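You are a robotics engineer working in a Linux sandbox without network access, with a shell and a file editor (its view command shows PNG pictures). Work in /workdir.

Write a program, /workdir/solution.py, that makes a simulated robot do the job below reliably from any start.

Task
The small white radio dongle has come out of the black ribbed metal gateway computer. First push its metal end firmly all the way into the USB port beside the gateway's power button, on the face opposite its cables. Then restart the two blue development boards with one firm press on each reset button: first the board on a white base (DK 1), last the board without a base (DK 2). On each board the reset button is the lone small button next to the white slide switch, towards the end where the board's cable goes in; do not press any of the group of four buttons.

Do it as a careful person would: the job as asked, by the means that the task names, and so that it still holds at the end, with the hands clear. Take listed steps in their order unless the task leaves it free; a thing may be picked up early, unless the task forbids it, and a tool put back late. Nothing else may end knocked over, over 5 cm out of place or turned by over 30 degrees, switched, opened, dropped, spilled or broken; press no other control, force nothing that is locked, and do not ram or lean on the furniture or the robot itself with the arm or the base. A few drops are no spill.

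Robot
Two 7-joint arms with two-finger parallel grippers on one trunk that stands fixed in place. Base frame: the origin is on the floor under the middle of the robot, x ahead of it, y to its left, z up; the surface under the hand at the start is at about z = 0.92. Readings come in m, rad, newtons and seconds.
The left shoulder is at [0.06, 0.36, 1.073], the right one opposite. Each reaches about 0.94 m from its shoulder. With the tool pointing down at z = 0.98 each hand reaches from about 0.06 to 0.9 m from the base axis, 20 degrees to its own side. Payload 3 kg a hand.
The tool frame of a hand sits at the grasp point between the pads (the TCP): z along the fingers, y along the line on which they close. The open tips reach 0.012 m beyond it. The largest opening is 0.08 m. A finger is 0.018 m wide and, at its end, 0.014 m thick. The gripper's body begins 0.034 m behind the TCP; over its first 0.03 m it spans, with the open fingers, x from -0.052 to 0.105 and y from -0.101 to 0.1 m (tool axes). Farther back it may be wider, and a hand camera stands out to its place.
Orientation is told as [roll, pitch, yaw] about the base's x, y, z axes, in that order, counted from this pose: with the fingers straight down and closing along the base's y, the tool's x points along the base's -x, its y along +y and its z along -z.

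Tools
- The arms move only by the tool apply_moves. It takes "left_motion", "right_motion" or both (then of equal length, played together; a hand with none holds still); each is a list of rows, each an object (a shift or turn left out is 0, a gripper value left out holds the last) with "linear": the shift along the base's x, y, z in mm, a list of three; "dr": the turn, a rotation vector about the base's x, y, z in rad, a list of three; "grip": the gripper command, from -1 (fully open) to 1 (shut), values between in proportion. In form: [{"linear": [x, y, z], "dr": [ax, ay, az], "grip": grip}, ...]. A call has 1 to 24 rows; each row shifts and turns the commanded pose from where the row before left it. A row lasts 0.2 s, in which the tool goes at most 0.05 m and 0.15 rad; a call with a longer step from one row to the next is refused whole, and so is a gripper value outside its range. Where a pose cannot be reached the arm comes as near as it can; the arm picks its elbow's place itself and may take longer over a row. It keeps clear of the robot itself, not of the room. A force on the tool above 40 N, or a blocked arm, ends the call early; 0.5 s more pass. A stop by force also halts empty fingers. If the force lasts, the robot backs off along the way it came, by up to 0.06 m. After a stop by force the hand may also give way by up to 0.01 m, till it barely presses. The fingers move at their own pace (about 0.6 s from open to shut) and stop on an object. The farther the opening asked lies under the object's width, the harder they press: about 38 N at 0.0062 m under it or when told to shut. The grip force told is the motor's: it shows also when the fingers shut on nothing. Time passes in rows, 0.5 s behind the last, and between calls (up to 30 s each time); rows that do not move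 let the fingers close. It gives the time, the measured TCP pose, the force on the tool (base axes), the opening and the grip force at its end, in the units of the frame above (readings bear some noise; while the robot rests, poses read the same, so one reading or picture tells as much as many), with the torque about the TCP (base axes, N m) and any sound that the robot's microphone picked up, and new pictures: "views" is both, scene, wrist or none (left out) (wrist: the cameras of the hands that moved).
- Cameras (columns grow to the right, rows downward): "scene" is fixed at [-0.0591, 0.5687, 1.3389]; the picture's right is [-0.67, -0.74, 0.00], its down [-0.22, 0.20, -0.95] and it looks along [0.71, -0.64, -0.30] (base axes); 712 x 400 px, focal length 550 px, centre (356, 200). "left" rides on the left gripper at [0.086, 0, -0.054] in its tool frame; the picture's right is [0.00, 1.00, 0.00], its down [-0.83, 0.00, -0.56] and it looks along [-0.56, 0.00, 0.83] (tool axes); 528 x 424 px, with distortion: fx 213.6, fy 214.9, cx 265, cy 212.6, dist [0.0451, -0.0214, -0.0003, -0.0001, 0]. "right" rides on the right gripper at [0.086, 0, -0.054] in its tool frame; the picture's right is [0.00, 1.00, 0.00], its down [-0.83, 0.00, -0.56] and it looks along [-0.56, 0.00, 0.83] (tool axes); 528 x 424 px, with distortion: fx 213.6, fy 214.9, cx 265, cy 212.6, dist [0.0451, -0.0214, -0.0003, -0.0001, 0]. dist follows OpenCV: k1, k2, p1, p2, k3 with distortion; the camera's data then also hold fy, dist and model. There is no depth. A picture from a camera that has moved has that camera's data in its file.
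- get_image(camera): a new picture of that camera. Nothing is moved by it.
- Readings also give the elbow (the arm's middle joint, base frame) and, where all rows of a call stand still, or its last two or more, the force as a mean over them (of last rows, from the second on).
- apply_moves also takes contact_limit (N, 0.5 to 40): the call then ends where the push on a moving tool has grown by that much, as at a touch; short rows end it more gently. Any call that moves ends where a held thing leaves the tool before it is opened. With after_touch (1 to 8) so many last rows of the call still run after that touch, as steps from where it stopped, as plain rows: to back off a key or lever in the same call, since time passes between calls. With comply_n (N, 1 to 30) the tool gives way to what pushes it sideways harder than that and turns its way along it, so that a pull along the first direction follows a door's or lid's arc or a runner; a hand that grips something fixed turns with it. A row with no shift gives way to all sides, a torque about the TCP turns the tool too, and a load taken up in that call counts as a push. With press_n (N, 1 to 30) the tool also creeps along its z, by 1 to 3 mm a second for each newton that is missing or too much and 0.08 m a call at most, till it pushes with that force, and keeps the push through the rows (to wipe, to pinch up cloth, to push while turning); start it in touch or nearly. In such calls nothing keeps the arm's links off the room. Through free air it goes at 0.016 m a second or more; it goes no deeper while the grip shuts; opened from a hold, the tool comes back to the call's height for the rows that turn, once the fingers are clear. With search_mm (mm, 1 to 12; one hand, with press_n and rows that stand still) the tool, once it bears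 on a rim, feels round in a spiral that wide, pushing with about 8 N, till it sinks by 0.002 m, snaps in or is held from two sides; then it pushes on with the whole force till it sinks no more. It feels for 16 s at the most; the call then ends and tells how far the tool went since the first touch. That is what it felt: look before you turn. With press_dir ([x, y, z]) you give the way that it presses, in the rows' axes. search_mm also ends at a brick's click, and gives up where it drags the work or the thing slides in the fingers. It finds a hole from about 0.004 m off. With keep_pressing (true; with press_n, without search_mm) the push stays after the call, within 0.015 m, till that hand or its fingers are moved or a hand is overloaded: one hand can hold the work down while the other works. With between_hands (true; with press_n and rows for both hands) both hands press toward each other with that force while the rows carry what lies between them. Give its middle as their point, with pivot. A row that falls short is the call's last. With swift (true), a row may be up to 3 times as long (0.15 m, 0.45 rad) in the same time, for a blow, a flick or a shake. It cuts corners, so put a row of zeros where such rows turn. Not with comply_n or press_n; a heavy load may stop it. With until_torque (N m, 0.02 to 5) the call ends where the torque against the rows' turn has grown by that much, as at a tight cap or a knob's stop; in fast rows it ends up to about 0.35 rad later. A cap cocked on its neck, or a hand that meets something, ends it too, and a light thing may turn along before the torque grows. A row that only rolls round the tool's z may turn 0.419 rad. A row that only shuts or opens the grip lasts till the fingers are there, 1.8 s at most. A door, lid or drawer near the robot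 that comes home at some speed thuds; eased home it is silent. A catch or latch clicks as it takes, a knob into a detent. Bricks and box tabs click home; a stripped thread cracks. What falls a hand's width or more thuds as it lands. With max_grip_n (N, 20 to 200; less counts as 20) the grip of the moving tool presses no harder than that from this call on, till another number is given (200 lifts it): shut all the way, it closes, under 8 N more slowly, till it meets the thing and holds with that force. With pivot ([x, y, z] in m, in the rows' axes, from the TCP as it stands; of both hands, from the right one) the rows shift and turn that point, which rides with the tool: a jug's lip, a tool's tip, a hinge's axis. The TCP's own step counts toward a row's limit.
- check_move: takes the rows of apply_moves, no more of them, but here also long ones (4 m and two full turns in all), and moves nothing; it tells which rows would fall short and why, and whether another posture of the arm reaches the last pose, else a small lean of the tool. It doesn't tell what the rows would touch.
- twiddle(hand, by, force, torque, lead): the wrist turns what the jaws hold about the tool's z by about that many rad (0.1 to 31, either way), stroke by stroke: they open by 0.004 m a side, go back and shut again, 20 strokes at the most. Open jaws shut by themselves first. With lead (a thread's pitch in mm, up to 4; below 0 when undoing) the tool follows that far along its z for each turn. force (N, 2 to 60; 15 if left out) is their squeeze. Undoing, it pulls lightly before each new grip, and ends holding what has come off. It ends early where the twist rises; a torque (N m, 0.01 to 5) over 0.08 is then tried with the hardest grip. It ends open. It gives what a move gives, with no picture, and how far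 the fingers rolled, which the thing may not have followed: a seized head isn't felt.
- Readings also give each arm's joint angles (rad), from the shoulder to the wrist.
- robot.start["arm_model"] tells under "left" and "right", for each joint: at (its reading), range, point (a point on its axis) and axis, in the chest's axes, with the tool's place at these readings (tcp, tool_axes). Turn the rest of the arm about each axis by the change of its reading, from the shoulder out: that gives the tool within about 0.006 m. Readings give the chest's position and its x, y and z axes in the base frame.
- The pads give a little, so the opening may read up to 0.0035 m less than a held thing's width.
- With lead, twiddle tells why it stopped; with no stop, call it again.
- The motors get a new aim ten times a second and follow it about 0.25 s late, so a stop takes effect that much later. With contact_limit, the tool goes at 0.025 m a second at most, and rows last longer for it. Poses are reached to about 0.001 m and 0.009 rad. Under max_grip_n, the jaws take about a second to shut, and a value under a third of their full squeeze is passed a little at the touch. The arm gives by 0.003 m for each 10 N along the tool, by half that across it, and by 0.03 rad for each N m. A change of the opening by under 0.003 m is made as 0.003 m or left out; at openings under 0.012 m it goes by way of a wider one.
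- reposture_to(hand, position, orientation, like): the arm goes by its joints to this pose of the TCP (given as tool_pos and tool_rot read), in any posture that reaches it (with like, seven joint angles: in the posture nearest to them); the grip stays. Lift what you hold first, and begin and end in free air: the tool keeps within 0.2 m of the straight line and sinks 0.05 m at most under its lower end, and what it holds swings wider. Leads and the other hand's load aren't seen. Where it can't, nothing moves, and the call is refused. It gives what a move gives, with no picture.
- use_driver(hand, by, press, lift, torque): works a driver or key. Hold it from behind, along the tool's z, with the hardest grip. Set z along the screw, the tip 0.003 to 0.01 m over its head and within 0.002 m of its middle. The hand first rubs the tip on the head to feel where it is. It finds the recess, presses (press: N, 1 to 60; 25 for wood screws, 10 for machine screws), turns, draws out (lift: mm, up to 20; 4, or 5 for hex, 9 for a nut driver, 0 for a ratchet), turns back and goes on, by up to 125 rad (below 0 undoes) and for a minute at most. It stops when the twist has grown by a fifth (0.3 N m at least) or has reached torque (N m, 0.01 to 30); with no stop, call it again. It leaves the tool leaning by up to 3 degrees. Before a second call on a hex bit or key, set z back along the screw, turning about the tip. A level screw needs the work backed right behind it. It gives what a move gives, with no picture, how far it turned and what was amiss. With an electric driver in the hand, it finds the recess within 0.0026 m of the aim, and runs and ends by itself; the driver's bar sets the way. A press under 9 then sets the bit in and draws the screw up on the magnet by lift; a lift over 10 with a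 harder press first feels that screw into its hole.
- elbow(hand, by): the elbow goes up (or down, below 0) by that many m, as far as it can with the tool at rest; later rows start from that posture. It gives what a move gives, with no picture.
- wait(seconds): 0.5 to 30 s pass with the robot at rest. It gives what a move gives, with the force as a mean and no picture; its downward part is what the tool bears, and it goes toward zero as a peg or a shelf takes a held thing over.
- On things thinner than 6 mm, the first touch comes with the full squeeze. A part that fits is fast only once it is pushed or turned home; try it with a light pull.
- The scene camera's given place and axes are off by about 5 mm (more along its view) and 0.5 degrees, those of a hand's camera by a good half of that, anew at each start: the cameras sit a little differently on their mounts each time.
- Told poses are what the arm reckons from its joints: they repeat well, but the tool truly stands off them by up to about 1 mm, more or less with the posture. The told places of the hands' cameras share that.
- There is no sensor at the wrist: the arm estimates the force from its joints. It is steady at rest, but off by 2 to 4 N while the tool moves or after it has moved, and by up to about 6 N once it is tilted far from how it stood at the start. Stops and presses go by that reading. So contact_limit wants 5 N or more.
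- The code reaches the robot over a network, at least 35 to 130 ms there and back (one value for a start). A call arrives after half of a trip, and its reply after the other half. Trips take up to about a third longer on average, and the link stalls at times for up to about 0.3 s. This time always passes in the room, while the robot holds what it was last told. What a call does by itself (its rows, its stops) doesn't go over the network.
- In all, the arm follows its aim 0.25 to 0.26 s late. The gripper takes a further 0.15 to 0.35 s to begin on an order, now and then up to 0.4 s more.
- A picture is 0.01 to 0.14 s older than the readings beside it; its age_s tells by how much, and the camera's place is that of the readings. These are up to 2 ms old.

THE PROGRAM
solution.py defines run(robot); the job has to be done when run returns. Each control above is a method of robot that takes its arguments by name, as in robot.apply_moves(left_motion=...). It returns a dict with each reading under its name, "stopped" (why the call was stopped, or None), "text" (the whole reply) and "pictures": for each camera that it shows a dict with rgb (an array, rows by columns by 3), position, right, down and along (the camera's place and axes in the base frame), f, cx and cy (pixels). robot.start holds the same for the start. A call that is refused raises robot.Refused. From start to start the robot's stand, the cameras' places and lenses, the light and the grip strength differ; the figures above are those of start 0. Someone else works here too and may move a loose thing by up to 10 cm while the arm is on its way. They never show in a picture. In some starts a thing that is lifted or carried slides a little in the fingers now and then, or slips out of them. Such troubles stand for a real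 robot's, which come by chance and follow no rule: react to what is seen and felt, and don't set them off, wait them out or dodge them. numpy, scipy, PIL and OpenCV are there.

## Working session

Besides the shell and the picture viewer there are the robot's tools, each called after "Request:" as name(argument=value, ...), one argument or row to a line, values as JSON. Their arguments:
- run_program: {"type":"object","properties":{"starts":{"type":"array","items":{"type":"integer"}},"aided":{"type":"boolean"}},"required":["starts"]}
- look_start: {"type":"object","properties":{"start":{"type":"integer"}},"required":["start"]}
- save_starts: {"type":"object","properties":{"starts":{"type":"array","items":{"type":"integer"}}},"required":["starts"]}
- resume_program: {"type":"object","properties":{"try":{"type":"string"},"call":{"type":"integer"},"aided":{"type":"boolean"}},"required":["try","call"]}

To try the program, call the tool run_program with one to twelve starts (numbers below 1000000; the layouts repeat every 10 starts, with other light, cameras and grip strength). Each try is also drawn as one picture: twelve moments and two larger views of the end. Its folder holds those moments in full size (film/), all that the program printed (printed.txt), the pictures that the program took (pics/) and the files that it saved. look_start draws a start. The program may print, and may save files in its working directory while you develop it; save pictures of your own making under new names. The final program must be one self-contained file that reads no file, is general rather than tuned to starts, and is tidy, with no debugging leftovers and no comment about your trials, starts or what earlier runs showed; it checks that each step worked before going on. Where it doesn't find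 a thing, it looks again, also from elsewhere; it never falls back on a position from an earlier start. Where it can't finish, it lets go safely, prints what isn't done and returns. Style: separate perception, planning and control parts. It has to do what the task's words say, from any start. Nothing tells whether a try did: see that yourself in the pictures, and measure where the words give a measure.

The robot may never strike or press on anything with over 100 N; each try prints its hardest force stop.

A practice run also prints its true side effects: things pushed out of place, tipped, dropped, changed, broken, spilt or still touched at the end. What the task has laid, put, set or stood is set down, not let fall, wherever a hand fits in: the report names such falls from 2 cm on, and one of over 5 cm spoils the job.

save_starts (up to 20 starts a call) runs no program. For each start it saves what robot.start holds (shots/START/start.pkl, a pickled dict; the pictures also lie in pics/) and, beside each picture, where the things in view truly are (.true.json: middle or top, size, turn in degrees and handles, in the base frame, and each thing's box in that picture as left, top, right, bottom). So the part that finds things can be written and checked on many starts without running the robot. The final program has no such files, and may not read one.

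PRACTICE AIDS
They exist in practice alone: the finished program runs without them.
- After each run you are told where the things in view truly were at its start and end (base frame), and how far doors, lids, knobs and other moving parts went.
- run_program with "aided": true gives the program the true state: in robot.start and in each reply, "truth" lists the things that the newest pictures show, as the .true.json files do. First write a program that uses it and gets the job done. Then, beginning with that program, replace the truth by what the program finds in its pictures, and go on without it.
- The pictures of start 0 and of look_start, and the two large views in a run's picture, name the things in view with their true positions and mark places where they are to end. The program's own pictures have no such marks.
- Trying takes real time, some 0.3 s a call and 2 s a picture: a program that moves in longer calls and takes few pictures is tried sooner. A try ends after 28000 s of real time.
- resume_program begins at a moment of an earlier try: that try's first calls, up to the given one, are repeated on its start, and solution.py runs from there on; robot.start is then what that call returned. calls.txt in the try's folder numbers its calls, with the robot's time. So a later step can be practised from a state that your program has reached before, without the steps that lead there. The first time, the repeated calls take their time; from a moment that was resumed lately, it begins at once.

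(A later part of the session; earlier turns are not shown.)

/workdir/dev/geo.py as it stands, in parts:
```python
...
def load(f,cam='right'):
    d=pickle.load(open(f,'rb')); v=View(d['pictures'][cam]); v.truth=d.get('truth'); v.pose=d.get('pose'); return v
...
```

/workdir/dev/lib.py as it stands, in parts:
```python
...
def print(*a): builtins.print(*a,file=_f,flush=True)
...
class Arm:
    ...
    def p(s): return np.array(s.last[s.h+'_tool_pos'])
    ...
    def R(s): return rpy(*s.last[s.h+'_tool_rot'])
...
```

View /workdir/v1.png

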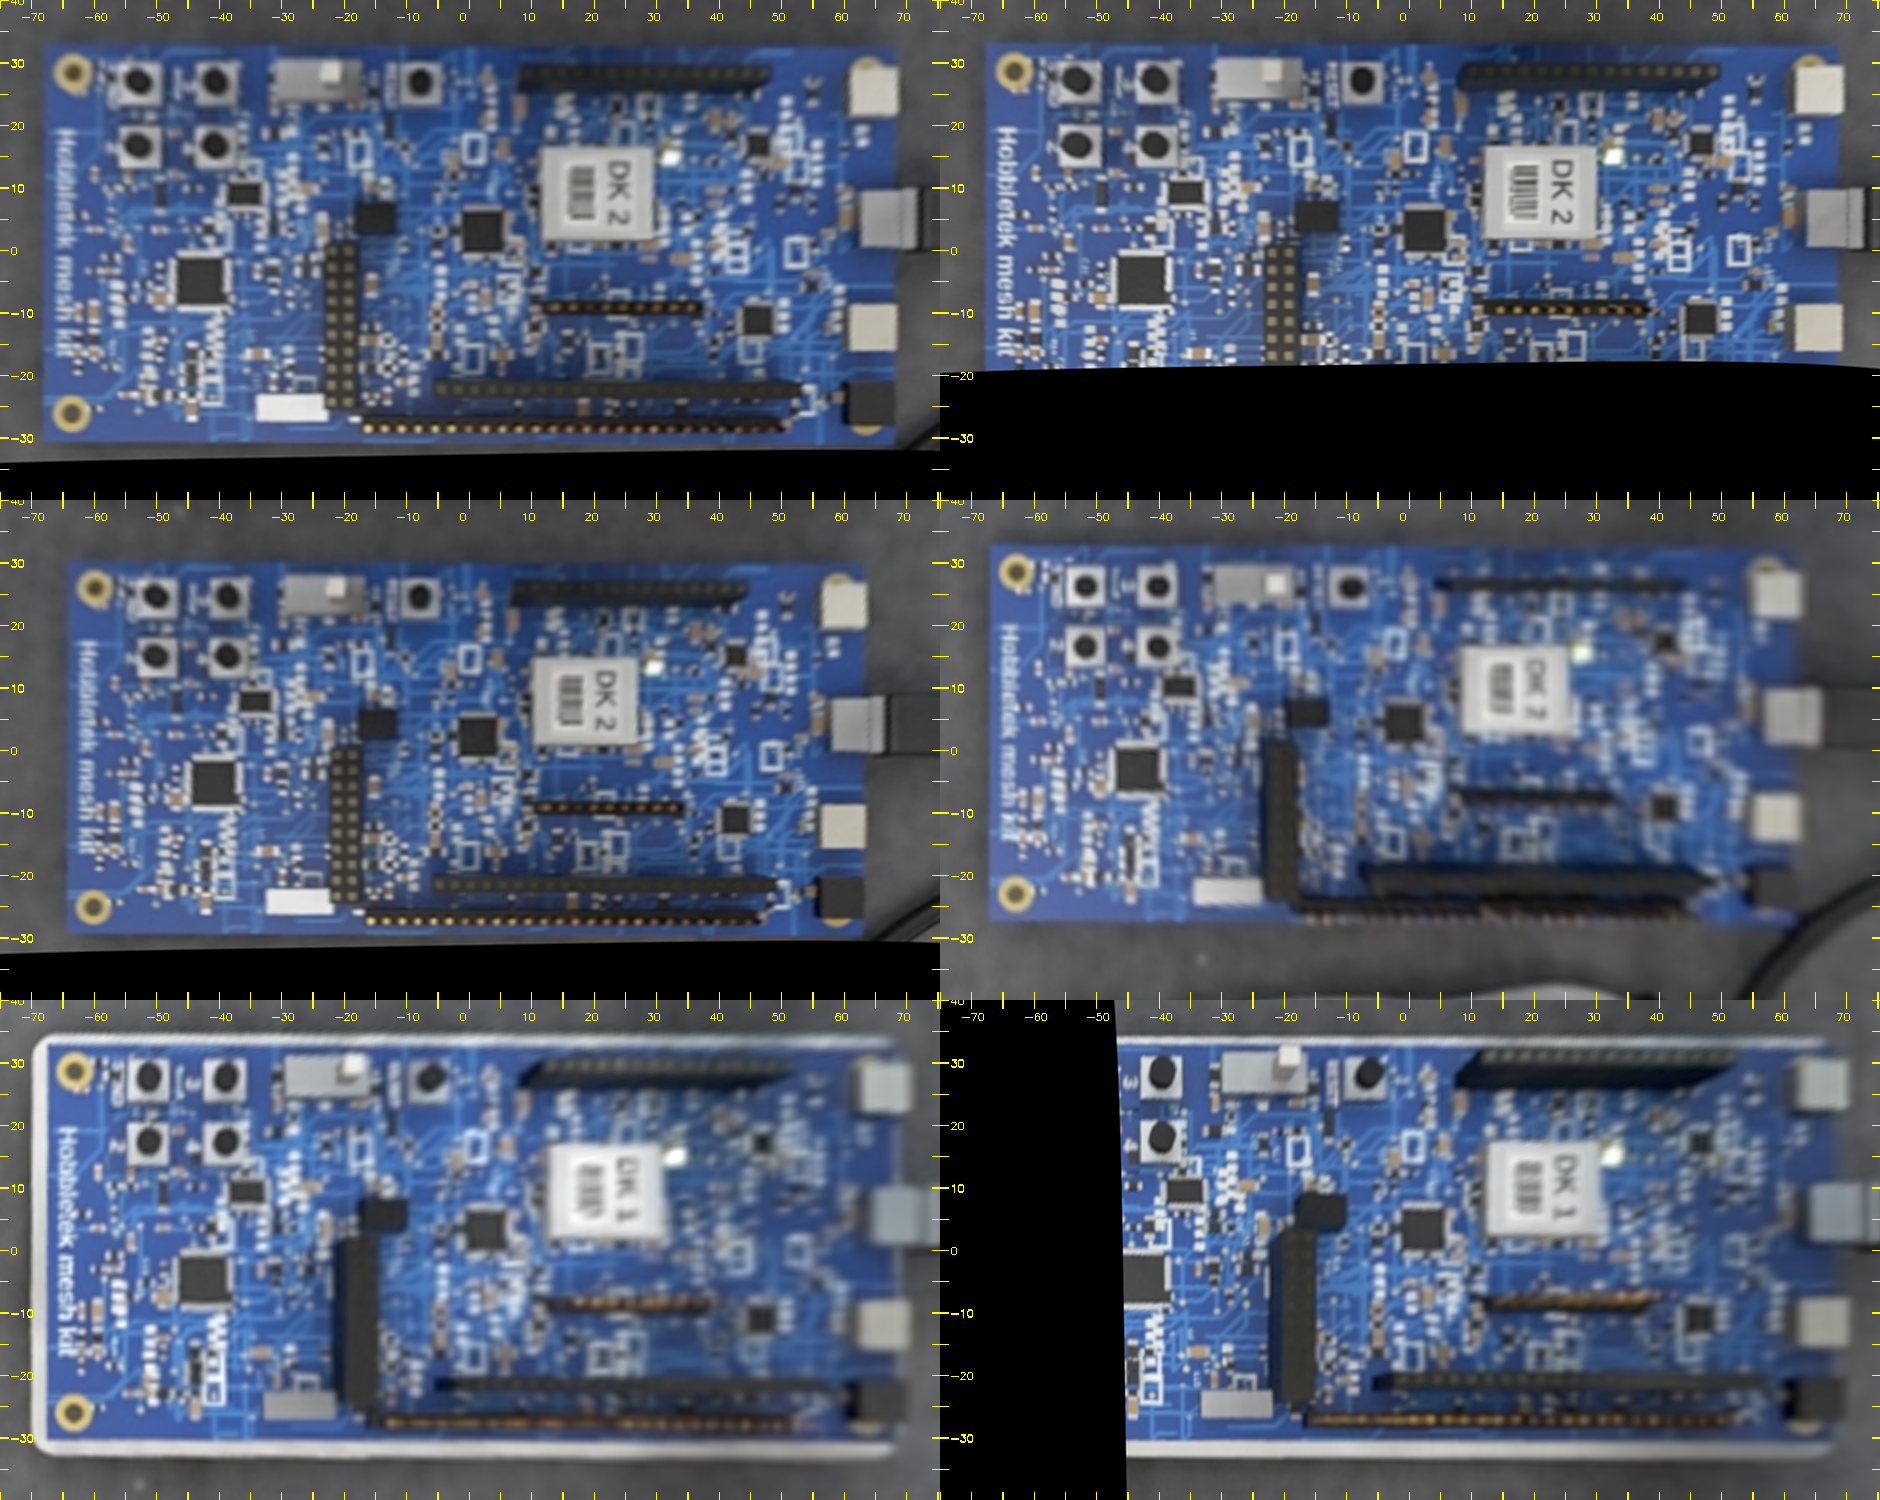

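```bash
cd /workdir; ls; ls dev runs; cat dev/lib.py; cat dev/geo.py
```

```text
dev
m_left0.png
m_left1.png
m_right0.png
m_right1.png
m_scene0.png
m_scene1.png
pics
runs
shots
solution.py
start0
v1.png
v2.png
dev:
ba.py
corr0.npy
corr1.npy
corr2.npy
geo.py
kin.py
kin2.py
lib.py
mont.py
o1.py
sl.py

runs:
002_start0
003_start0
003_start1
003_start2
004_start3
005_start0
005_start1
006_start0
007_start0
008_start0
009_start0
009_start1
010_start0
010_start1
011_start1
011_start2
011_start4
011_start5
012_start0
012_start1
012_start4
012_start5
013_start0
013_start1
014_start3
015_start3
016_start0
import numpy as np, pickle, time
from scipy.spatial.transform import Rotation as Rot
import builtins
_f=open('log.txt','w')
def print(*a): builtins.print(*a,file=_f,flush=True)
R0=np.diag([-1.,1.,-1.])
def rpy(r,p,y): return Rot.from_euler('xyz',[r,p,y]).as_matrix()@R0
class Arm:
    def __init__(s,robot,hand):
        s.r=robot; s.h=hand; s.last=robot.start; s.n=0; s.log=[]; s.cp=s.p; s.cR=s.R
    @property
    def p(s): return np.array(s.last[s.h+'_tool_pos'])
    @property
    def R(s): return rpy(*s.last[s.h+'_tool_rot'])
    def call(s,rows,**k):
        s.last=s.r.apply_moves(**{s.h+'_motion':rows},**k)
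        l=s.last
        if l['stopped'] or 'press_n' in k or 'comply_n' in k: s.cp=s.p; s.cR=s.R if 'measured' in (l['stopped'] or '') else s.cR
        else:
            for r in rows:
                s.cp=s.cp+np.array(r.get('linear',[0,0,0]))/1000; s.cR=Rot.from_rotvec(r.get('dr',[0,0,0])).as_matrix()@s.cR
        print('t',l['time_s'],'p',l[s.h+'_tool_pos'],'rot',l[s.h+'_tool_rot'],'F',l[s.h+'_ft_force'],'T',l[s.h+'_ft_torque'],'w',l[s.h+'_gripper_width'],l[s.h+'_grip_force'],'stop',(l['stopped'] or '')[:60])
        extra(l)
        return s.last
    def go(s,p,R=None,grip=None,step=0.03,**k):
        R=s.cR if R is None else R
        d=np.array(p)-s.cp; rv=Rot.from_matrix(R@s.cR.T).as_rotvec()
        n=max(1,int(np.ceil(max(np.linalg.norm(d)/step,np.linalg.norm(rv)/0.12))))
        row={'linear':list(d/n*1000),'dr':list(rv/n)}
        if grip is not None: row['grip']=grip
        while n>0:
            s.call([row]*min(n,24),**k); n-=24
            if s.last['stopped']: break
        return s.last
    def grip(s,g,**k): return s.call([{'grip':g}],**k)
    def snap(s,name,cam=None):
        o=s.r.get_image(camera=cam or s.h)
        d={k:v for k,v in o.items()}
        d['pose']=(s.p,s.R)
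        pickle.dump(d,open(name+'.pkl','wb'))
        return o
def things(o):
    t=o.get('truth',[]); return t['things'] if isinstance(t,dict) else t
def thing(o,name):
    l=[t for t in things(o) if t['name']==name]
    return l[0] if l else None
def show(o,*names):
    for t in things(o):
        if any(n in t['name'] for n in names): print('   TRUE',t['name'],t['centre'],t.get('yaw'),t.get('tilt'),t.get('now'))
def extra(o):
    e=[l for l in o['text'].split('\n') if not l.startswith(('left','right_','chest','time_s','right joints'))]
    if e: print('   EXTRA',e)

def fetch(robot,a,back=0.003):
    o=np.array(thing(robot.start,'radio dongle')['centre'])-[0.431,0.05,0.924]; o[2]=0
    a.go(o+[0.47,-0.05,1.2],rpy(0,0,0))
    a.go(o+[0.428,0.05,0.98],rpy(0,0,0),grip=0)
    d=thing(a.snap('c0'),'radio dongle')
    c=np.array(d['centre'])
    if np.linalg.norm(c-o-[0.431,0.05,0.924])>0.005: print('moved',d); return None,None
    a.go([c[0]-back,c[1],0.933],rpy(0,0,0))
    a.grip(1)
    g=a.p
    a.go(g+[0,0,0.03])
    port=o+[0.711,0.044,0.9445]
    home=port-np.array([0.019+back,0,0.9245-g[2]])
    return o,home
def lean(rx,ry,yaw): return Rot.from_rotvec([rx,ry,0]).as_matrix()@rpy(0,0,yaw)
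def row(a,p,R): return {'linear':list((np.array(p)-a.cp)*1000),'dr':list(Rot.from_matrix(R@a.cR.T).as_rotvec())}
def short(t):
    import re
    if 'every' in t: return '   OK    '
    a=re.search(r'left hand.*?: the arm (\w+).*?short by ([\d.]+)',t); b=re.search(r'right hand.*?: the arm (\w+).*?short by ([\d.]+)',t)
    return '%-9s'%((('%s%d'%('L' if a.group(1)=='would' else 'S',1000*float(a.group(2)))) if a else '')+(('R%d'%(1000*float(b.group(2)))) if b else '') or t[:60])
def F(a): return np.array(a.last[a.h+'_ft_force'])
def heard(a): return 'heard' in a.last['text']
def press(robot,a,b,lim=12):
    R=rpy(0,0,np.pi/2); p=b+[-0.047+0.0015,0,0.012]
    a.go(p+[0,0,0.03],R); a.go(p+[0,0,0.006],R); a.call([{},{}])
    a.go(p+[0,0,-0.02],contact_limit=5,step=0.002)
    f0=F(a)
    for k in range(8):
        a.call([{'linear':[0,0,-1.5]},{},{}])
        show(a.snap('p%d_%d'%(b[2]*1000,k)),'reset')
        if F(a)[2]>lim: break
    a.go(a.p+[0,0,0.03])
def seat(a,n=22,fmax=34):
    a.go(a.cp+[0.02,0,0],contact_limit=5,step=0.002)
    a.call([{'linear':[2,0,0]},{},{}])
    for v in range(0,n,2):
        if heard(a): return True
        if a.last['stopped'] or np.linalg.norm(F(a))>fmax: break
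        a.call([{'linear':[0.7,0,-1.4]}]*2+[{},{}])
    return heard(a)
import numpy as np, cv2, pickle, glob
from scipy.spatial.transform import Rotation as Rot
from scipy.optimize import least_squares
class View:
    def __init__(s,pic,corr=None):
        s.pic=pic; s.rgb=pic['rgb']
        s.c0=np.array(pic['position'],float)
        M=np.array([pic['right'],pic['down'],pic['along']],float).T
        u,_,vt=np.linalg.svd(M); s.R0=u@vt
        s.f=np.array([pic['f'],pic.get('fy',pic['f'])]); s.pp=np.array([pic['cx'],pic['cy']]); s.d=np.array(pic.get('dist',[0]*5),float)
        s.set(np.zeros(6) if corr is None else corr)
    def set(s,x):
        s.c=s.c0+s.R0@x[:3]; s.R=s.R0@Rot.from_rotvec(x[3:6]).as_matrix()
    def proj(s,P):
        q=(np.asarray(P,float)-s.c)@s.R
        x=q[...,0]/q[...,2]; y=q[...,1]/q[...,2]
        k1,k2,p1,p2,k3=s.d; r2=x*x+y*y; r2c=np.minimum(r2,3.0); g=1+k1*r2c+k2*r2c**2+k3*r2c**3
        xd=x*g+2*p1*x*y+p2*(r2+2*x*x); yd=y*g+p1*(r2+2*y*y)+2*p2*x*y
        uv=np.stack([xd,yd],-1)*s.f+s.pp
        uv[q[...,2]<=1e-3]=-1e4
        return uv
    def ray(s,uv):
        uv=np.asarray(uv,float); K=np.array([[s.f[0],0,s.pp[0]],[0,s.f[1],s.pp[1]],[0,0,1]])
        n=cv2.undistortPointsIter(uv.reshape(-1,1,2),K,s.d,None,None,(3,30,1e-9)).reshape(uv.shape)
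        d=np.concatenate([n,np.ones(n.shape[:-1]+(1,))],-1)@s.R.T
        return d/np.linalg.norm(d,axis=-1,keepdims=True)
    def onz(s,uv,z):
        d=s.ray(uv); return s.c+d*((z-s.c[2])/d[...,2:3])
    def ortho(s,o,ex,ey,w,h,res):
        j,i=np.meshgrid(np.arange(w),np.arange(h))
        P=np.asarray(o)+res*(j[...,None]*np.asarray(ex)+i[...,None]*np.asarray(ey))
        uv=s.proj(P).astype(np.float32)
        return cv2.remap(s.rgb,uv[...,0],uv[...,1],cv2.INTER_CUBIC),uv
def load(f,cam='right'):
    d=pickle.load(open(f,'rb')); v=View(d['pictures'][cam]); v.truth=d.get('truth'); v.pose=d.get('pose'); return v
def tri(views,uvs):
    A=np.zeros((3,3));b=np.zeros(3)
    for v,uv in zip(views,uvs):
        d=v.ray(uv); M=np.eye(3)-np.outer(d,d); A+=M;b+=M@v.c
    return np.linalg.solve(A,b)
OFF={0:(0,0),1:(-.1,-.1),2:(-.05,-.1),3:(-.05,-.05)}
def off(start):
    return np.array(list(OFF[start%10%4])+[0])
```

```bash
cd /workdir; cat dev/ba.py; cat dev/mont.py; cat dev/sl.py; cat solution.py | tail -60; ls shots/0 shots/0/pics; cat shots/0/pics/*right*.true.json | head -120
```

```text
import sys; sys.path.insert(0,'dev')
from geo import *
np.set_printoptions(precision=3,suppress=True,linewidth=150)
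def tracks(V,o,ref=0):
    res=0.0005; O=o+[0.48,-0.08,0.925]; ims=[]
    for v in V:
        im,uv=v.ortho(O,[0,1,0],[1,0,0],380,360,res)
        ok=(uv[...,0]>4)&(uv[...,0]<523)&(uv[...,1]>4)&(uv[...,1]<272)
        g=im[...,0].astype(np.float32); g=cv2.GaussianBlur(g,(0,0),0.8)-cv2.GaussianBlur(g,(0,0),5)
        ims.append((g,ok,uv,im))
    g0,ok0,uv0,im0=ims[ref]
    blue=cv2.blur(((im0[...,2].astype(int)-im0[...,0])>30).astype(np.float32),(15,15))>0.5
    pts=cv2.goodFeaturesToTrack(g0,300,0.03,8,mask=(blue&ok0).astype(np.uint8)).reshape(-1,2).astype(int)
    r=8;S=22;obs=[]
    for k,(x,y) in enumerate(pts):
        if min(x,y)<r+S or x>=380-r-S or y>=360-r-S: continue
        T=g0[y-r:y+r+1,x-r:x+r+1]
        for i,(g,ok,uv,_) in enumerate(ims):
            m=cv2.matchTemplate(g[y-r-S:y+r+S+1,x-r-S:x+r+S+1],T,cv2.TM_CCOEFF_NORMED)
            _,mx,_,(a,b)=cv2.minMaxLoc(m)
            if mx<0.8 or a in(0,2*S) or b in (0,2*S): continue
            if not ok[y+b-S-r:y+b-S+r+1,x+a-S-r:x+a-S+r+1].all(): continue
            sp=lambda l,c,rr:(l-rr)/(2*(l-2*c+rr))
            xx=x+a-S+sp(*m[b,a-1:a+2]); yy=y+b-S+sp(*m[b-1:b+2,a])
            obs.append((k,i,*V[i].proj(O+res*np.array([yy,xx,0]))))
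    return np.array(obs)
def ba(V,obs,intr=False,perview=0,verbose=True):
    cnt=np.bincount(obs[:,0].astype(int)); obs=obs[cnt[obs[:,0].astype(int)]>=min(3,len(V))]
    ks,ki=np.unique(obs[:,0].astype(int),return_inverse=True); vi=obs[:,1].astype(int); uv=obs[:,2:]
    f0=V[0].f.copy();pp0=V[0].pp.copy();d0=V[0].d.copy();w=np.ones(len(obs))
    def res(x,ret=False):
        D=np.zeros((len(obs),3));C=D.copy()
        for i,v in enumerate(V):
            xx=x[:6]*1e-3
            if perview: xx=xx+x[11+6*i:17+6*i]*1e-3
            v.set(xx)
            if intr: v.f=f0*(1+x[6]*1e-3); v.pp=pp0+x[7:9]; v.d=d0+[x[9]*1e-3,x[10]*1e-3,0,0,0]
            m=vi==i
            if m.any(): D[m]=v.ray(uv[m]);C[m]=v.c
        M=(np.eye(3)-D[:,:,None]*D[:,None,:])
        A=np.zeros((len(ks),3,3));b=np.zeros((len(ks),3))
        np.add.at(A,ki,M*w[:,None,None]);np.add.at(b,ki,(M@C[...,None])[...,0]*w[:,None])
        P=np.linalg.solve(A+1e-9*np.eye(3),b[...,None])[...,0]
        e=np.zeros((len(obs),2))
        for i,v in enumerate(V):
            m=vi==i
            if m.any(): e[m]=v.proj(P[ki[m]])-uv[m]
        if ret: return e,P
        return np.r_[(e*np.sqrt(w)[:,None]).ravel()/0.3,x[:3]/3,x[3:6]/5,x[6:11]/10,x[11:]/(perview or 1)]
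    x=np.zeros(11+(6*len(V) if perview else 0))
    for it in range(5):
        x=least_squares(res,x,max_nfev=4,diff_step=None).x
        e,P=res(x,True); n=np.linalg.norm(e,axis=1); s=max(np.median(n),0.1); w=1/(1+(n/(2*s))**2)**2
    if verbose: print('n',len(obs),'med',round(np.median(n),3),'x',x[:11])
    if perview and verbose: print(x[11:].reshape(-1,6).std(0))
    res(x)
    return x,P
if __name__=='__main__':
  for st in (0,1,2):
    fs=sorted(glob.glob(f'runs/003_start{st}/b*.pkl'))
    for name,idx,kw in [('all',[1,0,2,3,4,5,6,7,8,9,10,11,12,17],{}),('intr',[1,0,2,3,4,5,6,7,8,9,10,11,12,17],dict(intr=True)),('pv',[1,0,2,3,4,5,6,7,8,9,10,11,12,17],dict(perview=0.2,intr=True)),('few',[1,2,3,5,11],{}),('few2',[1,0,4,12,10],{})]:
        V=[load(fs[i]) for i in idx]
        obs=tracks(V,off(st))
        print(st,name,end=' '); x,P=ba(V,obs,**kw)
        z=P[:,2]; y=P[:,1]-off(st)[1]; print('   z',np.median(z[y<0.008]).round(5),np.median(z[y>0.012]).round(5))
        if name=='all': np.save(f'dev/corr{st}.npy',x[:6]*1e-3)
import sys,pickle,cv2,numpy as np
out=sys.argv[1]; sc=float(sys.argv[2]); nc=int(sys.argv[3])
ims=[]
for f in sys.argv[4:]:
    if f.endswith('.pkl'):
        d=pickle.load(open(f,'rb')); im=list(d['pictures'].values())[0]['rgb'][...,::-1]
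    else: im=cv2.imread(f)
    im=cv2.resize(np.ascontiguousarray(im),None,fx=sc,fy=sc,interpolation=cv2.INTER_CUBIC if sc>1 else cv2.INTER_AREA)
    cv2.putText(im,'/'.join(f.split('/')[1:])[-40:],(5,18),0,0.55,(0,255,255),1)
    ims.append(im)
H=max(i.shape[0] for i in ims);W=max(i.shape[1] for i in ims)
ims=[cv2.copyMakeBorder(i,0,H-i.shape[0],0,W-i.shape[1],0) for i in ims]
while len(ims)%nc: ims.append(ims[0]*0)
cv2.imwrite(out,np.vstack([np.hstack(ims[r:r+nc]) for r in range(0,len(ims),nc)]))
import sys,re
for f in sys.argv[1:]:
    print('==',f)
    for l in open(f+'/log.txt'):
        m=re.match(r't (\S+) p (\[.*?\]) rot (\[.*?\]) F (\[.*?\]) T (\[.*?\]) w (\S+) (\S+) stop (.*)',l)
        if m:
            p=eval(m.group(2)); Fo=eval(m.group(4))
            print('%5s %6.1f %6.1f %6.1f F %5.1f %5.1f %5.1f w%.1f %s'%(m.group(1),p[0]*1e3,p[1]*1e3,p[2]*1e3,*Fo,float(m.group(6))*1e3,'STOP' if m.group(8).strip() else ''))
        elif 'stopped in row' in l and 'heard' not in l and 'left the' not in l: pass
        else: print(l.rstrip()[:150] if 'EXTRA' not in l else '   X '+l.rstrip()[-70:])
def fetch(robot,a,back=0.003):
    o=np.array(thing(robot.start,'radio dongle')['centre'])-[0.431,0.05,0.924]; o[2]=0
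    a.go(o+[0.47,-0.05,1.2],rpy(0,0,0))
    a.go(o+[0.428,0.05,0.98],rpy(0,0,0),grip=0)
    d=thing(a.snap('c0'),'radio dongle')
    c=np.array(d['centre'])
    if np.linalg.norm(c-o-[0.431,0.05,0.924])>0.005: print('moved',d); return None,None
    a.go([c[0]-back,c[1],0.933],rpy(0,0,0))
    a.grip(1)
    g=a.p
    a.go(g+[0,0,0.03])
    port=o+[0.711,0.044,0.9445]
    home=port-np.array([0.019+back,0,0.9245-g[2]])
    return o,home
def lean(rx,ry,yaw): return Rot.from_rotvec([rx,ry,0]).as_matrix()@rpy(0,0,yaw)
def row(a,p,R): return {'linear':list((np.array(p)-a.cp)*1000),'dr':list(Rot.from_matrix(R@a.cR.T).as_rotvec())}
def short(t):
    import re
    if 'every' in t: return '   OK    '
    a=re.search(r'left hand.*?: the arm (\w+).*?short by ([\d.]+)',t); b=re.search(r'right hand.*?: the arm (\w+).*?short by ([\d.]+)',t)
    return '%-9s'%((('%s%d'%('L' if a.group(1)=='would' else 'S',1000*float(a.group(2)))) if a else '')+(('R%d'%(1000*float(b.group(2)))) if b else '') or t[:60])
def F(a): return np.array(a.last[a.h+'_ft_force'])
def heard(a): return 'heard' in a.last['text']
def press(robot,a,b,lim=12):
    R=rpy(0,0,np.pi/2); p=b+[-0.047+0.0015,0,0.012]
    a.go(p+[0,0,0.03],R); a.go(p+[0,0,0.006],R); a.call([{},{}])
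    a.go(p+[0,0,-0.02],contact_limit=5,step=0.002)
    f0=F(a)
    for k in range(8):
        a.call([{'linear':[0,0,-1.5]},{},{}])
        show(a.snap('p%d_%d'%(b[2]*1000,k)),'reset')
        if F(a)[2]>lim: break
    a.go(a.p+[0,0,0.03])
def seat(a,n=22,fmax=34):
    a.go(a.cp+[0.02,0,0],contact_limit=5,step=0.002)
    a.call([{'linear':[2,0,0]},{},{}])
    for v in range(0,n,2):
        if heard(a): return True
        if a.last['stopped'] or np.linalg.norm(F(a))>fmax: break
        a.call([{'linear':[0.7,0,-1.4]}]*2+[{},{}])
    return heard(a)
def run(robot):
    a=Arm(robot,'right'); o=np.zeros(3)
    def where(n):
        s=a.snap(n); d=thing(s,'radio dongle'); print('   D',d); return np.array(d['centre'])
    a.go([0.47,-0.05,1.2]); a.go([0.44,0.05,1.0],rpy(0,0,np.pi/2)); c=where('f0')
    R=rpy(0,-0.45,np.pi/2); a.go(c+[0,0,0.04],R,grip=-0.6); a.go(c+[0,0,0.0115]-[0,0.003,0]); a.grip(1)
    a.go(a.cp+[0,0,0.012]); a.go(a.cp,rpy(0,0.8,np.pi/2)); where('f1')
    a.go(a.cp+[0,0,-0.02],contact_limit=5,step=0.002); a.grip(-0.6); a.go(a.cp+[0,0,0.03]); a.go(a.cp,rpy(0,0,np.pi/2)); c=where('f2')
    R=rpy(0,-0.3,np.pi/2); a.go(c+[0,0,0.04],R); a.go(c+[0,0,0.006]); a.grip(1)
    a.go(a.cp+[0,0,0.012]); a.go(a.cp,rpy(0,0.7,np.pi/2)); where('f3')
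    a.go(a.cp+[0,0,-0.03],contact_limit=5,step=0.002); a.grip(-0.6); a.go(a.cp+[0,0,0.03]); a.go(a.cp,rpy(0,0,0)); c=where('f4')
    a.go(c+[0.05,0,0.04]); where('f5')
    a.go(c+[0.006,0,0.04],grip=0); a.go(c+[0.006,0,0.009]); a.grip(1); gz=a.p[2]
    home=o+[0.711-0.013,0.0435,0.9445+gz-0.9245]
    a.go([a.cp[0],a.cp[1],0.961]); a.go(home+[-0.04,-0.012,0.007]); a.go(home+[-0.012,-0.012,0.0]); a.go(home+[-0.012,0,0.0],step=0.004)
    show(a.snap('f6'),'dongle')
    if a.last['right_gripper_width']<0.01: return
    seat(a); show(a.snap('f7'),'dongle','gateway c')
    a.go(a.p+[0,0,0.001]);a.grip(0.3); a.go(a.cp+[-0.01,-0.003,0.05]); show(a.snap('f8'),'dongle','gateway c')
shots/0:
pics
start.pkl

shots/0/pics:
000_left.json
000_left.png
000_left.true.json
000_right.json
000_right.png
000_right.true.json
000_scene.json
000_scene.png
000_scene.true.json
{"time_s": 0.0, "things": [{"name": "radio dongle", "centre": [0.431, 0.05, 0.924], "size": [0.019, 0.009, 0.038], "yaw": -90.0, "tilt": 90, "foot_top_z": [0.92, 0.929], "box": [521, -4, 532, 8]}, {"name": "gateway front port", "centre": [0.712, 0.044, 0.944], "size": [0.014, 0.006, 0.002], "yaw": -90.0, "tilt": 90, "foot_top_z": [0.941, 0.947], "box": [440, 197, 451, 200]}, {"name": "antenna", "centre": [0.593, 0.27, 1.052], "size": [0.012, 0.012, 0.183], "yaw": -90.0, "tilt": 0, "foot_top_z": [0.961, 1.143]}, {"name": "antenna", "centre": [0.593, 0.321, 1.052], "size": [0.012, 0.012, 0.182], "yaw": -90.0, "tilt": 0, "foot_top_z": [0.961, 1.143]}, {"name": "antenna", "centre": [0.592, 0.218, 1.053], "size": [0.012, 0.012, 0.184], "yaw": -90.0, "tilt": 0, "foot_top_z": [0.961, 1.145]}, {"name": "antenna", "centre": [0.643, 0.269, 1.052], "size": [0.012, 0.012, 0.183], "yaw": -90.0, "tilt": 0, "foot_top_z": [0.961, 1.143]},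 {"name": "antenna", "centre": [0.644, 0.321, 1.053], "size": [0.012, 0.012, 0.185], "yaw": -90.0, "tilt": 0, "foot_top_z": [0.961, 1.145]}, {"name": "pack 02 battery plug", "centre": [0.572, 0.428, 1.032], "size": [0.008, 0.006, 0.013], "yaw": -179.0, "tilt": 137, "foot_top_z": [1.024, 1.039]}, {"name": "antenna", "centre": [0.592, 0.167, 1.052], "size": [0.012, 0.012, 0.182], "yaw": -90.0, "tilt": 0, "foot_top_z": [0.961, 1.143]}, {"name": "antenna", "centre": [0.643, 0.218, 1.052], "size": [0.012, 0.012, 0.182], "yaw": -90.0, "tilt": 0, "foot_top_z": [0.961, 1.143]}, {"name": "battery lead", "centre": [0.564, 0.418, 0.997], "corners": [[0.57, 0.424, 1.027], [0.558, 0.421, 0.982], [0.561, 0.411, 0.973], [0.567, 0.409, 0.974]], "top_z": 1.027}, {"name": "antenna", "centre": [0.642, 0.166, 1.053], "size": [0.012, 0.012, 0.184], "yaw": -90.0, "tilt": 0, "foot_top_z": [0.961, 1.145]}, {"name": "laptop lid", "centre": [0.736, -0.425, 1.07], "handles": [[0.785, -0.425, 1.184]], "moves": "turns", "axis": [-0.01, 1.0, 0.0], "pivot": [0.682, -0.426, 0.951], "now": 113.5, "shut_open": [0.0, 135.0], "box": [-15, 187, 298, 390]}, {"name": "laptop escape key", "centre": [0.636, -0.255, 0.948], "handles": [[0.636, -0.255, 0.949]], "moves": "slides", "axis": [0.0, 0.0, -1.0], "now": -0.0, "shut_open": [0.0, 0.002], "box": [269, 153, 279, 164]}, {"name": "sensor node", "centre": [0.573, 0.27, 0.94], "size": [0.05, 0.049, 0.04], "yaw": -90.0, "tilt": 0, "foot_top_z": [0.92, 0.96]}, {"name": "sensor node", "centre": [0.574, 0.321, 0.94], "size": [0.05, 0.049, 0.04], "yaw": -90.0, "tilt": 0, "foot_top_z": [0.92, 0.96]}]}
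```

```bash
cd /workdir; python dev/mont.py v1.png 0.9 3 runs/003_start0/b00.pkl runs/003_start0/b01.pkl runs/003_start0/b03.pkl runs/003_start0/b13.pkl runs/003_start0/b15.pkl runs/003_start0/b18.pkl runs/011_start1/c0.pkl runs/011_start1/c4.pkl runs/011_start1/c8.pkl; python - <<'E'
import pickle,glob,numpy as np
from scipy.spatial.transform import Rotation as Rot
for f in sorted(glob.glob('runs/003_start0/b*.pkl')):
    d=pickle.load(open(f,'rb')); p,R=d['pose']
    print(f[-7:],p.round(3),Rot.from_matrix(R@np.diag([-1,1,-1.])).as_euler('xyz').round(2))
print(d.keys(), d['pictures']['right'].keys())
E
ls runs/011_start1 runs/004_start3
```

```text
b00.pkl [ 0.56  -0.02   1.101] [-0. -0.  0.]
b01.pkl [0.6   0.    1.019] [0. 0. 0.]
b02.pkl [0.559 0.03  1.   ] [-0.   0.3 -0. ]
b03.pkl [0.621 0.02  1.   ] [ 0.   -0.25 -0.  ]
b04.pkl [0.6  0.03 1.  ] [ 0.   -0.    0.61]
b05.pkl [0.56 0.05 1.  ] [ 0.   -0.    1.57]
b06.pkl [0.56 0.06 0.97] [ 0.   -0.    1.56]
b07.pkl [0.56  0.    0.969] [-0.01  0.    1.57]
b08.pkl [0.66 0.04 1.  ] [0.01 0.   1.2 ]
b09.pkl [0.68 0.04 0.99] [0.  0.  0.7]
b10.pkl [ 0.6   -0.041  1.02 ] [-0. -0.  0.]
b11.pkl [ 0.6  -0.04  1.  ] [-0.   0.  -0.6]
b12.pkl [ 0.6   -0.001  1.   ] [ 0.3 -0.   0. ]
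b13.pkl [0.66 0.04 0.97] [-0. -0.  0.]
b14.pkl [0.68  0.041 0.959] [0. 0. 0.]
b15.pkl [0.66  0.019 0.96 ] [ 0.   -0.3  -0.01]
b16.pkl [0.661 0.04  0.96 ] [ 0.  -0.5  0. ]
b17.pkl [0.598 0.03  1.   ] [0.01 0.   0.01]
b18.pkl [0.47 0.05 1.  ] [-0. -0.  0.]
b19.pkl [0.47 0.05 0.96] [ 0.    0.01 -0.01]
b20.pkl [0.43  0.071 0.96 ] [-0.    0.01  1.57]
b21.pkl [0.43 0.07 0.95] [ 0.  -0.   2.4]
b22.pkl [0.429 0.05  0.96 ] [-0.  -0.   0.7]
dict_keys(['stopped', 'text', 'taken', 'truth', 'pictures', 'pose']) dict_keys(['position', 'right', 'down', 'along', 'f', 'cx', 'cy', 'fy', 'dist', 'model', 'age_s', 'rgb'])
runs/004_start3:
c0.pkl
c1.pkl
c2.pkl
c3.pkl
c4.pkl
c5.pkl
c6.pkl
c7.pkl
c8.pkl
c9.pkl
calls.txt
film
film.png
pics
printed.txt
s7.pkl
solution.py

runs/011_start1:
c0.pkl
c10.pkl
c4.pkl
c5.pkl
c7.pkl
c8.pkl
c9.pkl
calls.txt
film
film.png
log.txt
p928_0.pkl
p928_1.pkl
p928_2.pkl
p928_3.pkl
p935_0.pkl
p935_1.pkl
p935_2.pkl
p935_3.pkl
p935_4.pkl
pics
printed.txt
solution.py
```

View /workdir/v1.png

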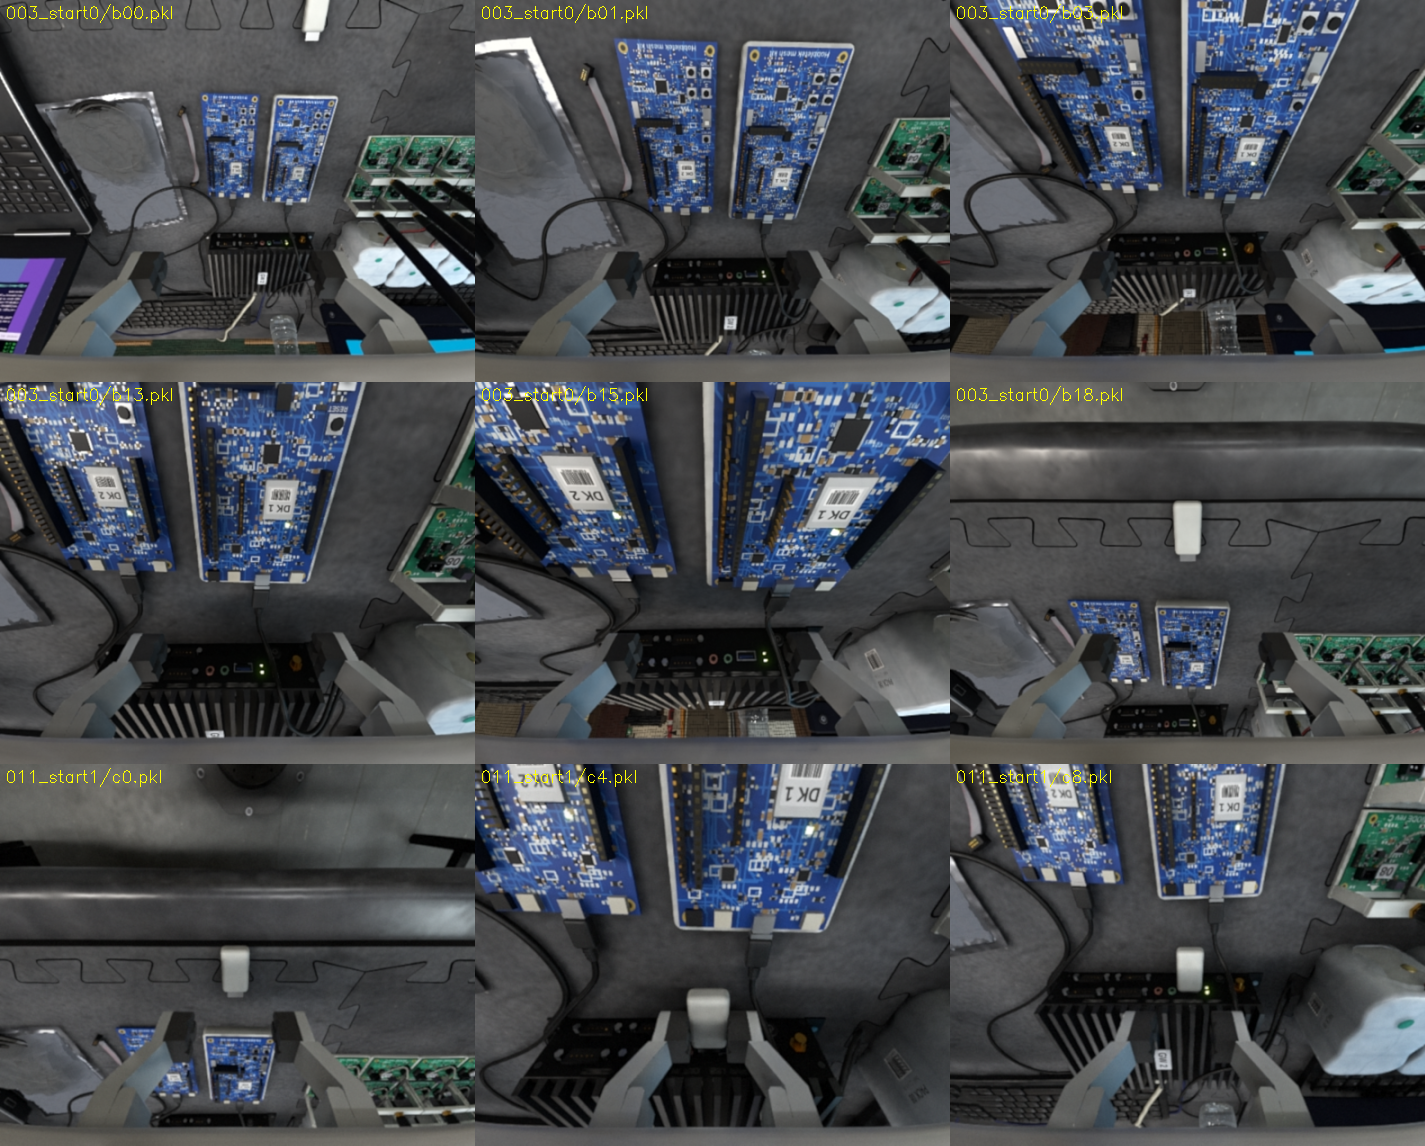

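```bash
cd /workdir; ls runs/012_start0/film runs/011_start1/film; cat dev/kin2.py | head -40; python dev/mont.py v1.png 0.8 2 $(ls runs/011_start1/film/* | sed -n '4p;7p;10p;13p')
```

```text
runs/011_start1/film:
00_0s.png
01_6s.png
02_12s.png
03_18s.png
04_24s.png
05_29s.png
06_37s.png
07_42s.png
08_47s.png
09_53s.png
10_59s.png
11_63s.png

runs/012_start0/film:
00_0s.png
01_6s.png
02_17s.png
03_22s.png
04_29s.png
05_34s.png
06_45s.png
07_50s.png
08_56s.png
09_62s.png
10_73s.png
11_76s.png
import sys; sys.path.insert(0,'dev')
from kin import *
def lean(rx,ry,yaw): return Rot.from_rotvec([rx,ry,0]).as_matrix()@Rot.from_euler('z',yaw).as_matrix()@R0
def ik(h,p,R,q3,q0):
    def f(q):
        _,_,pp,RR=fk(h,q); return np.r_[pp-p,0.3*Rot.from_matrix(RR@R.T).as_rotvec(),0.1*(q[2]-q3)]
    rg=np.array(S['arm_model'][h]['range']); rg[3,0]=0.42
    r=least_squares(f,q0,bounds=rg.T); return r.x,np.linalg.norm(r.fun[:6])
if __name__=='__main__':
  for name,o in (('far',np.array([0,0,0])),('near',np.array([-.1,-.1,0]))):
    qr,_=ik('right',o+[0.695,0.044,0.953],lean(0,-0.4,0),0.3,[.3,.6,.2,1.3,0,1,.7]); Cr,rr=spheres('right',qr)
    print(name,'right room',round(room(Cr,rr,o)*1000))
    for lx,ly in ((0.80,0.07),(0.82,0.05),(0.82,0.07),(0.82,0.085)):
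      for rx,ry in ((0,0),(-0.2,0),(-0.4,0),(-0.1,0.1),(-0.2,0.1),(-0.1,0.2),(-0.2,0.2),(-0.4,0.2)):
        R=lean(rx,ry,-2.95); p=o+[lx,ly,0.967]-0.012*R[:,2]; out=[]
        for q3 in (-0.6,-0.3,0,0.3,0.6):
            q,e=ik('left',p,R,q3,[.3,.9,.1,.9,0,1.4,-2.4]); C,r=spheres('left',q)
            out.append('  --   ' if e>1e-3 else '%3d/%3d'%(1000*room(C,r,o),1000*(np.linalg.norm(C[:,None]-Cr[None],axis=2)-r[:,None]-rr[None]).min()))
        print(lx,ly,rx,ry,'\t',' '.join(out),'q4 %.2f'%q[3])
```

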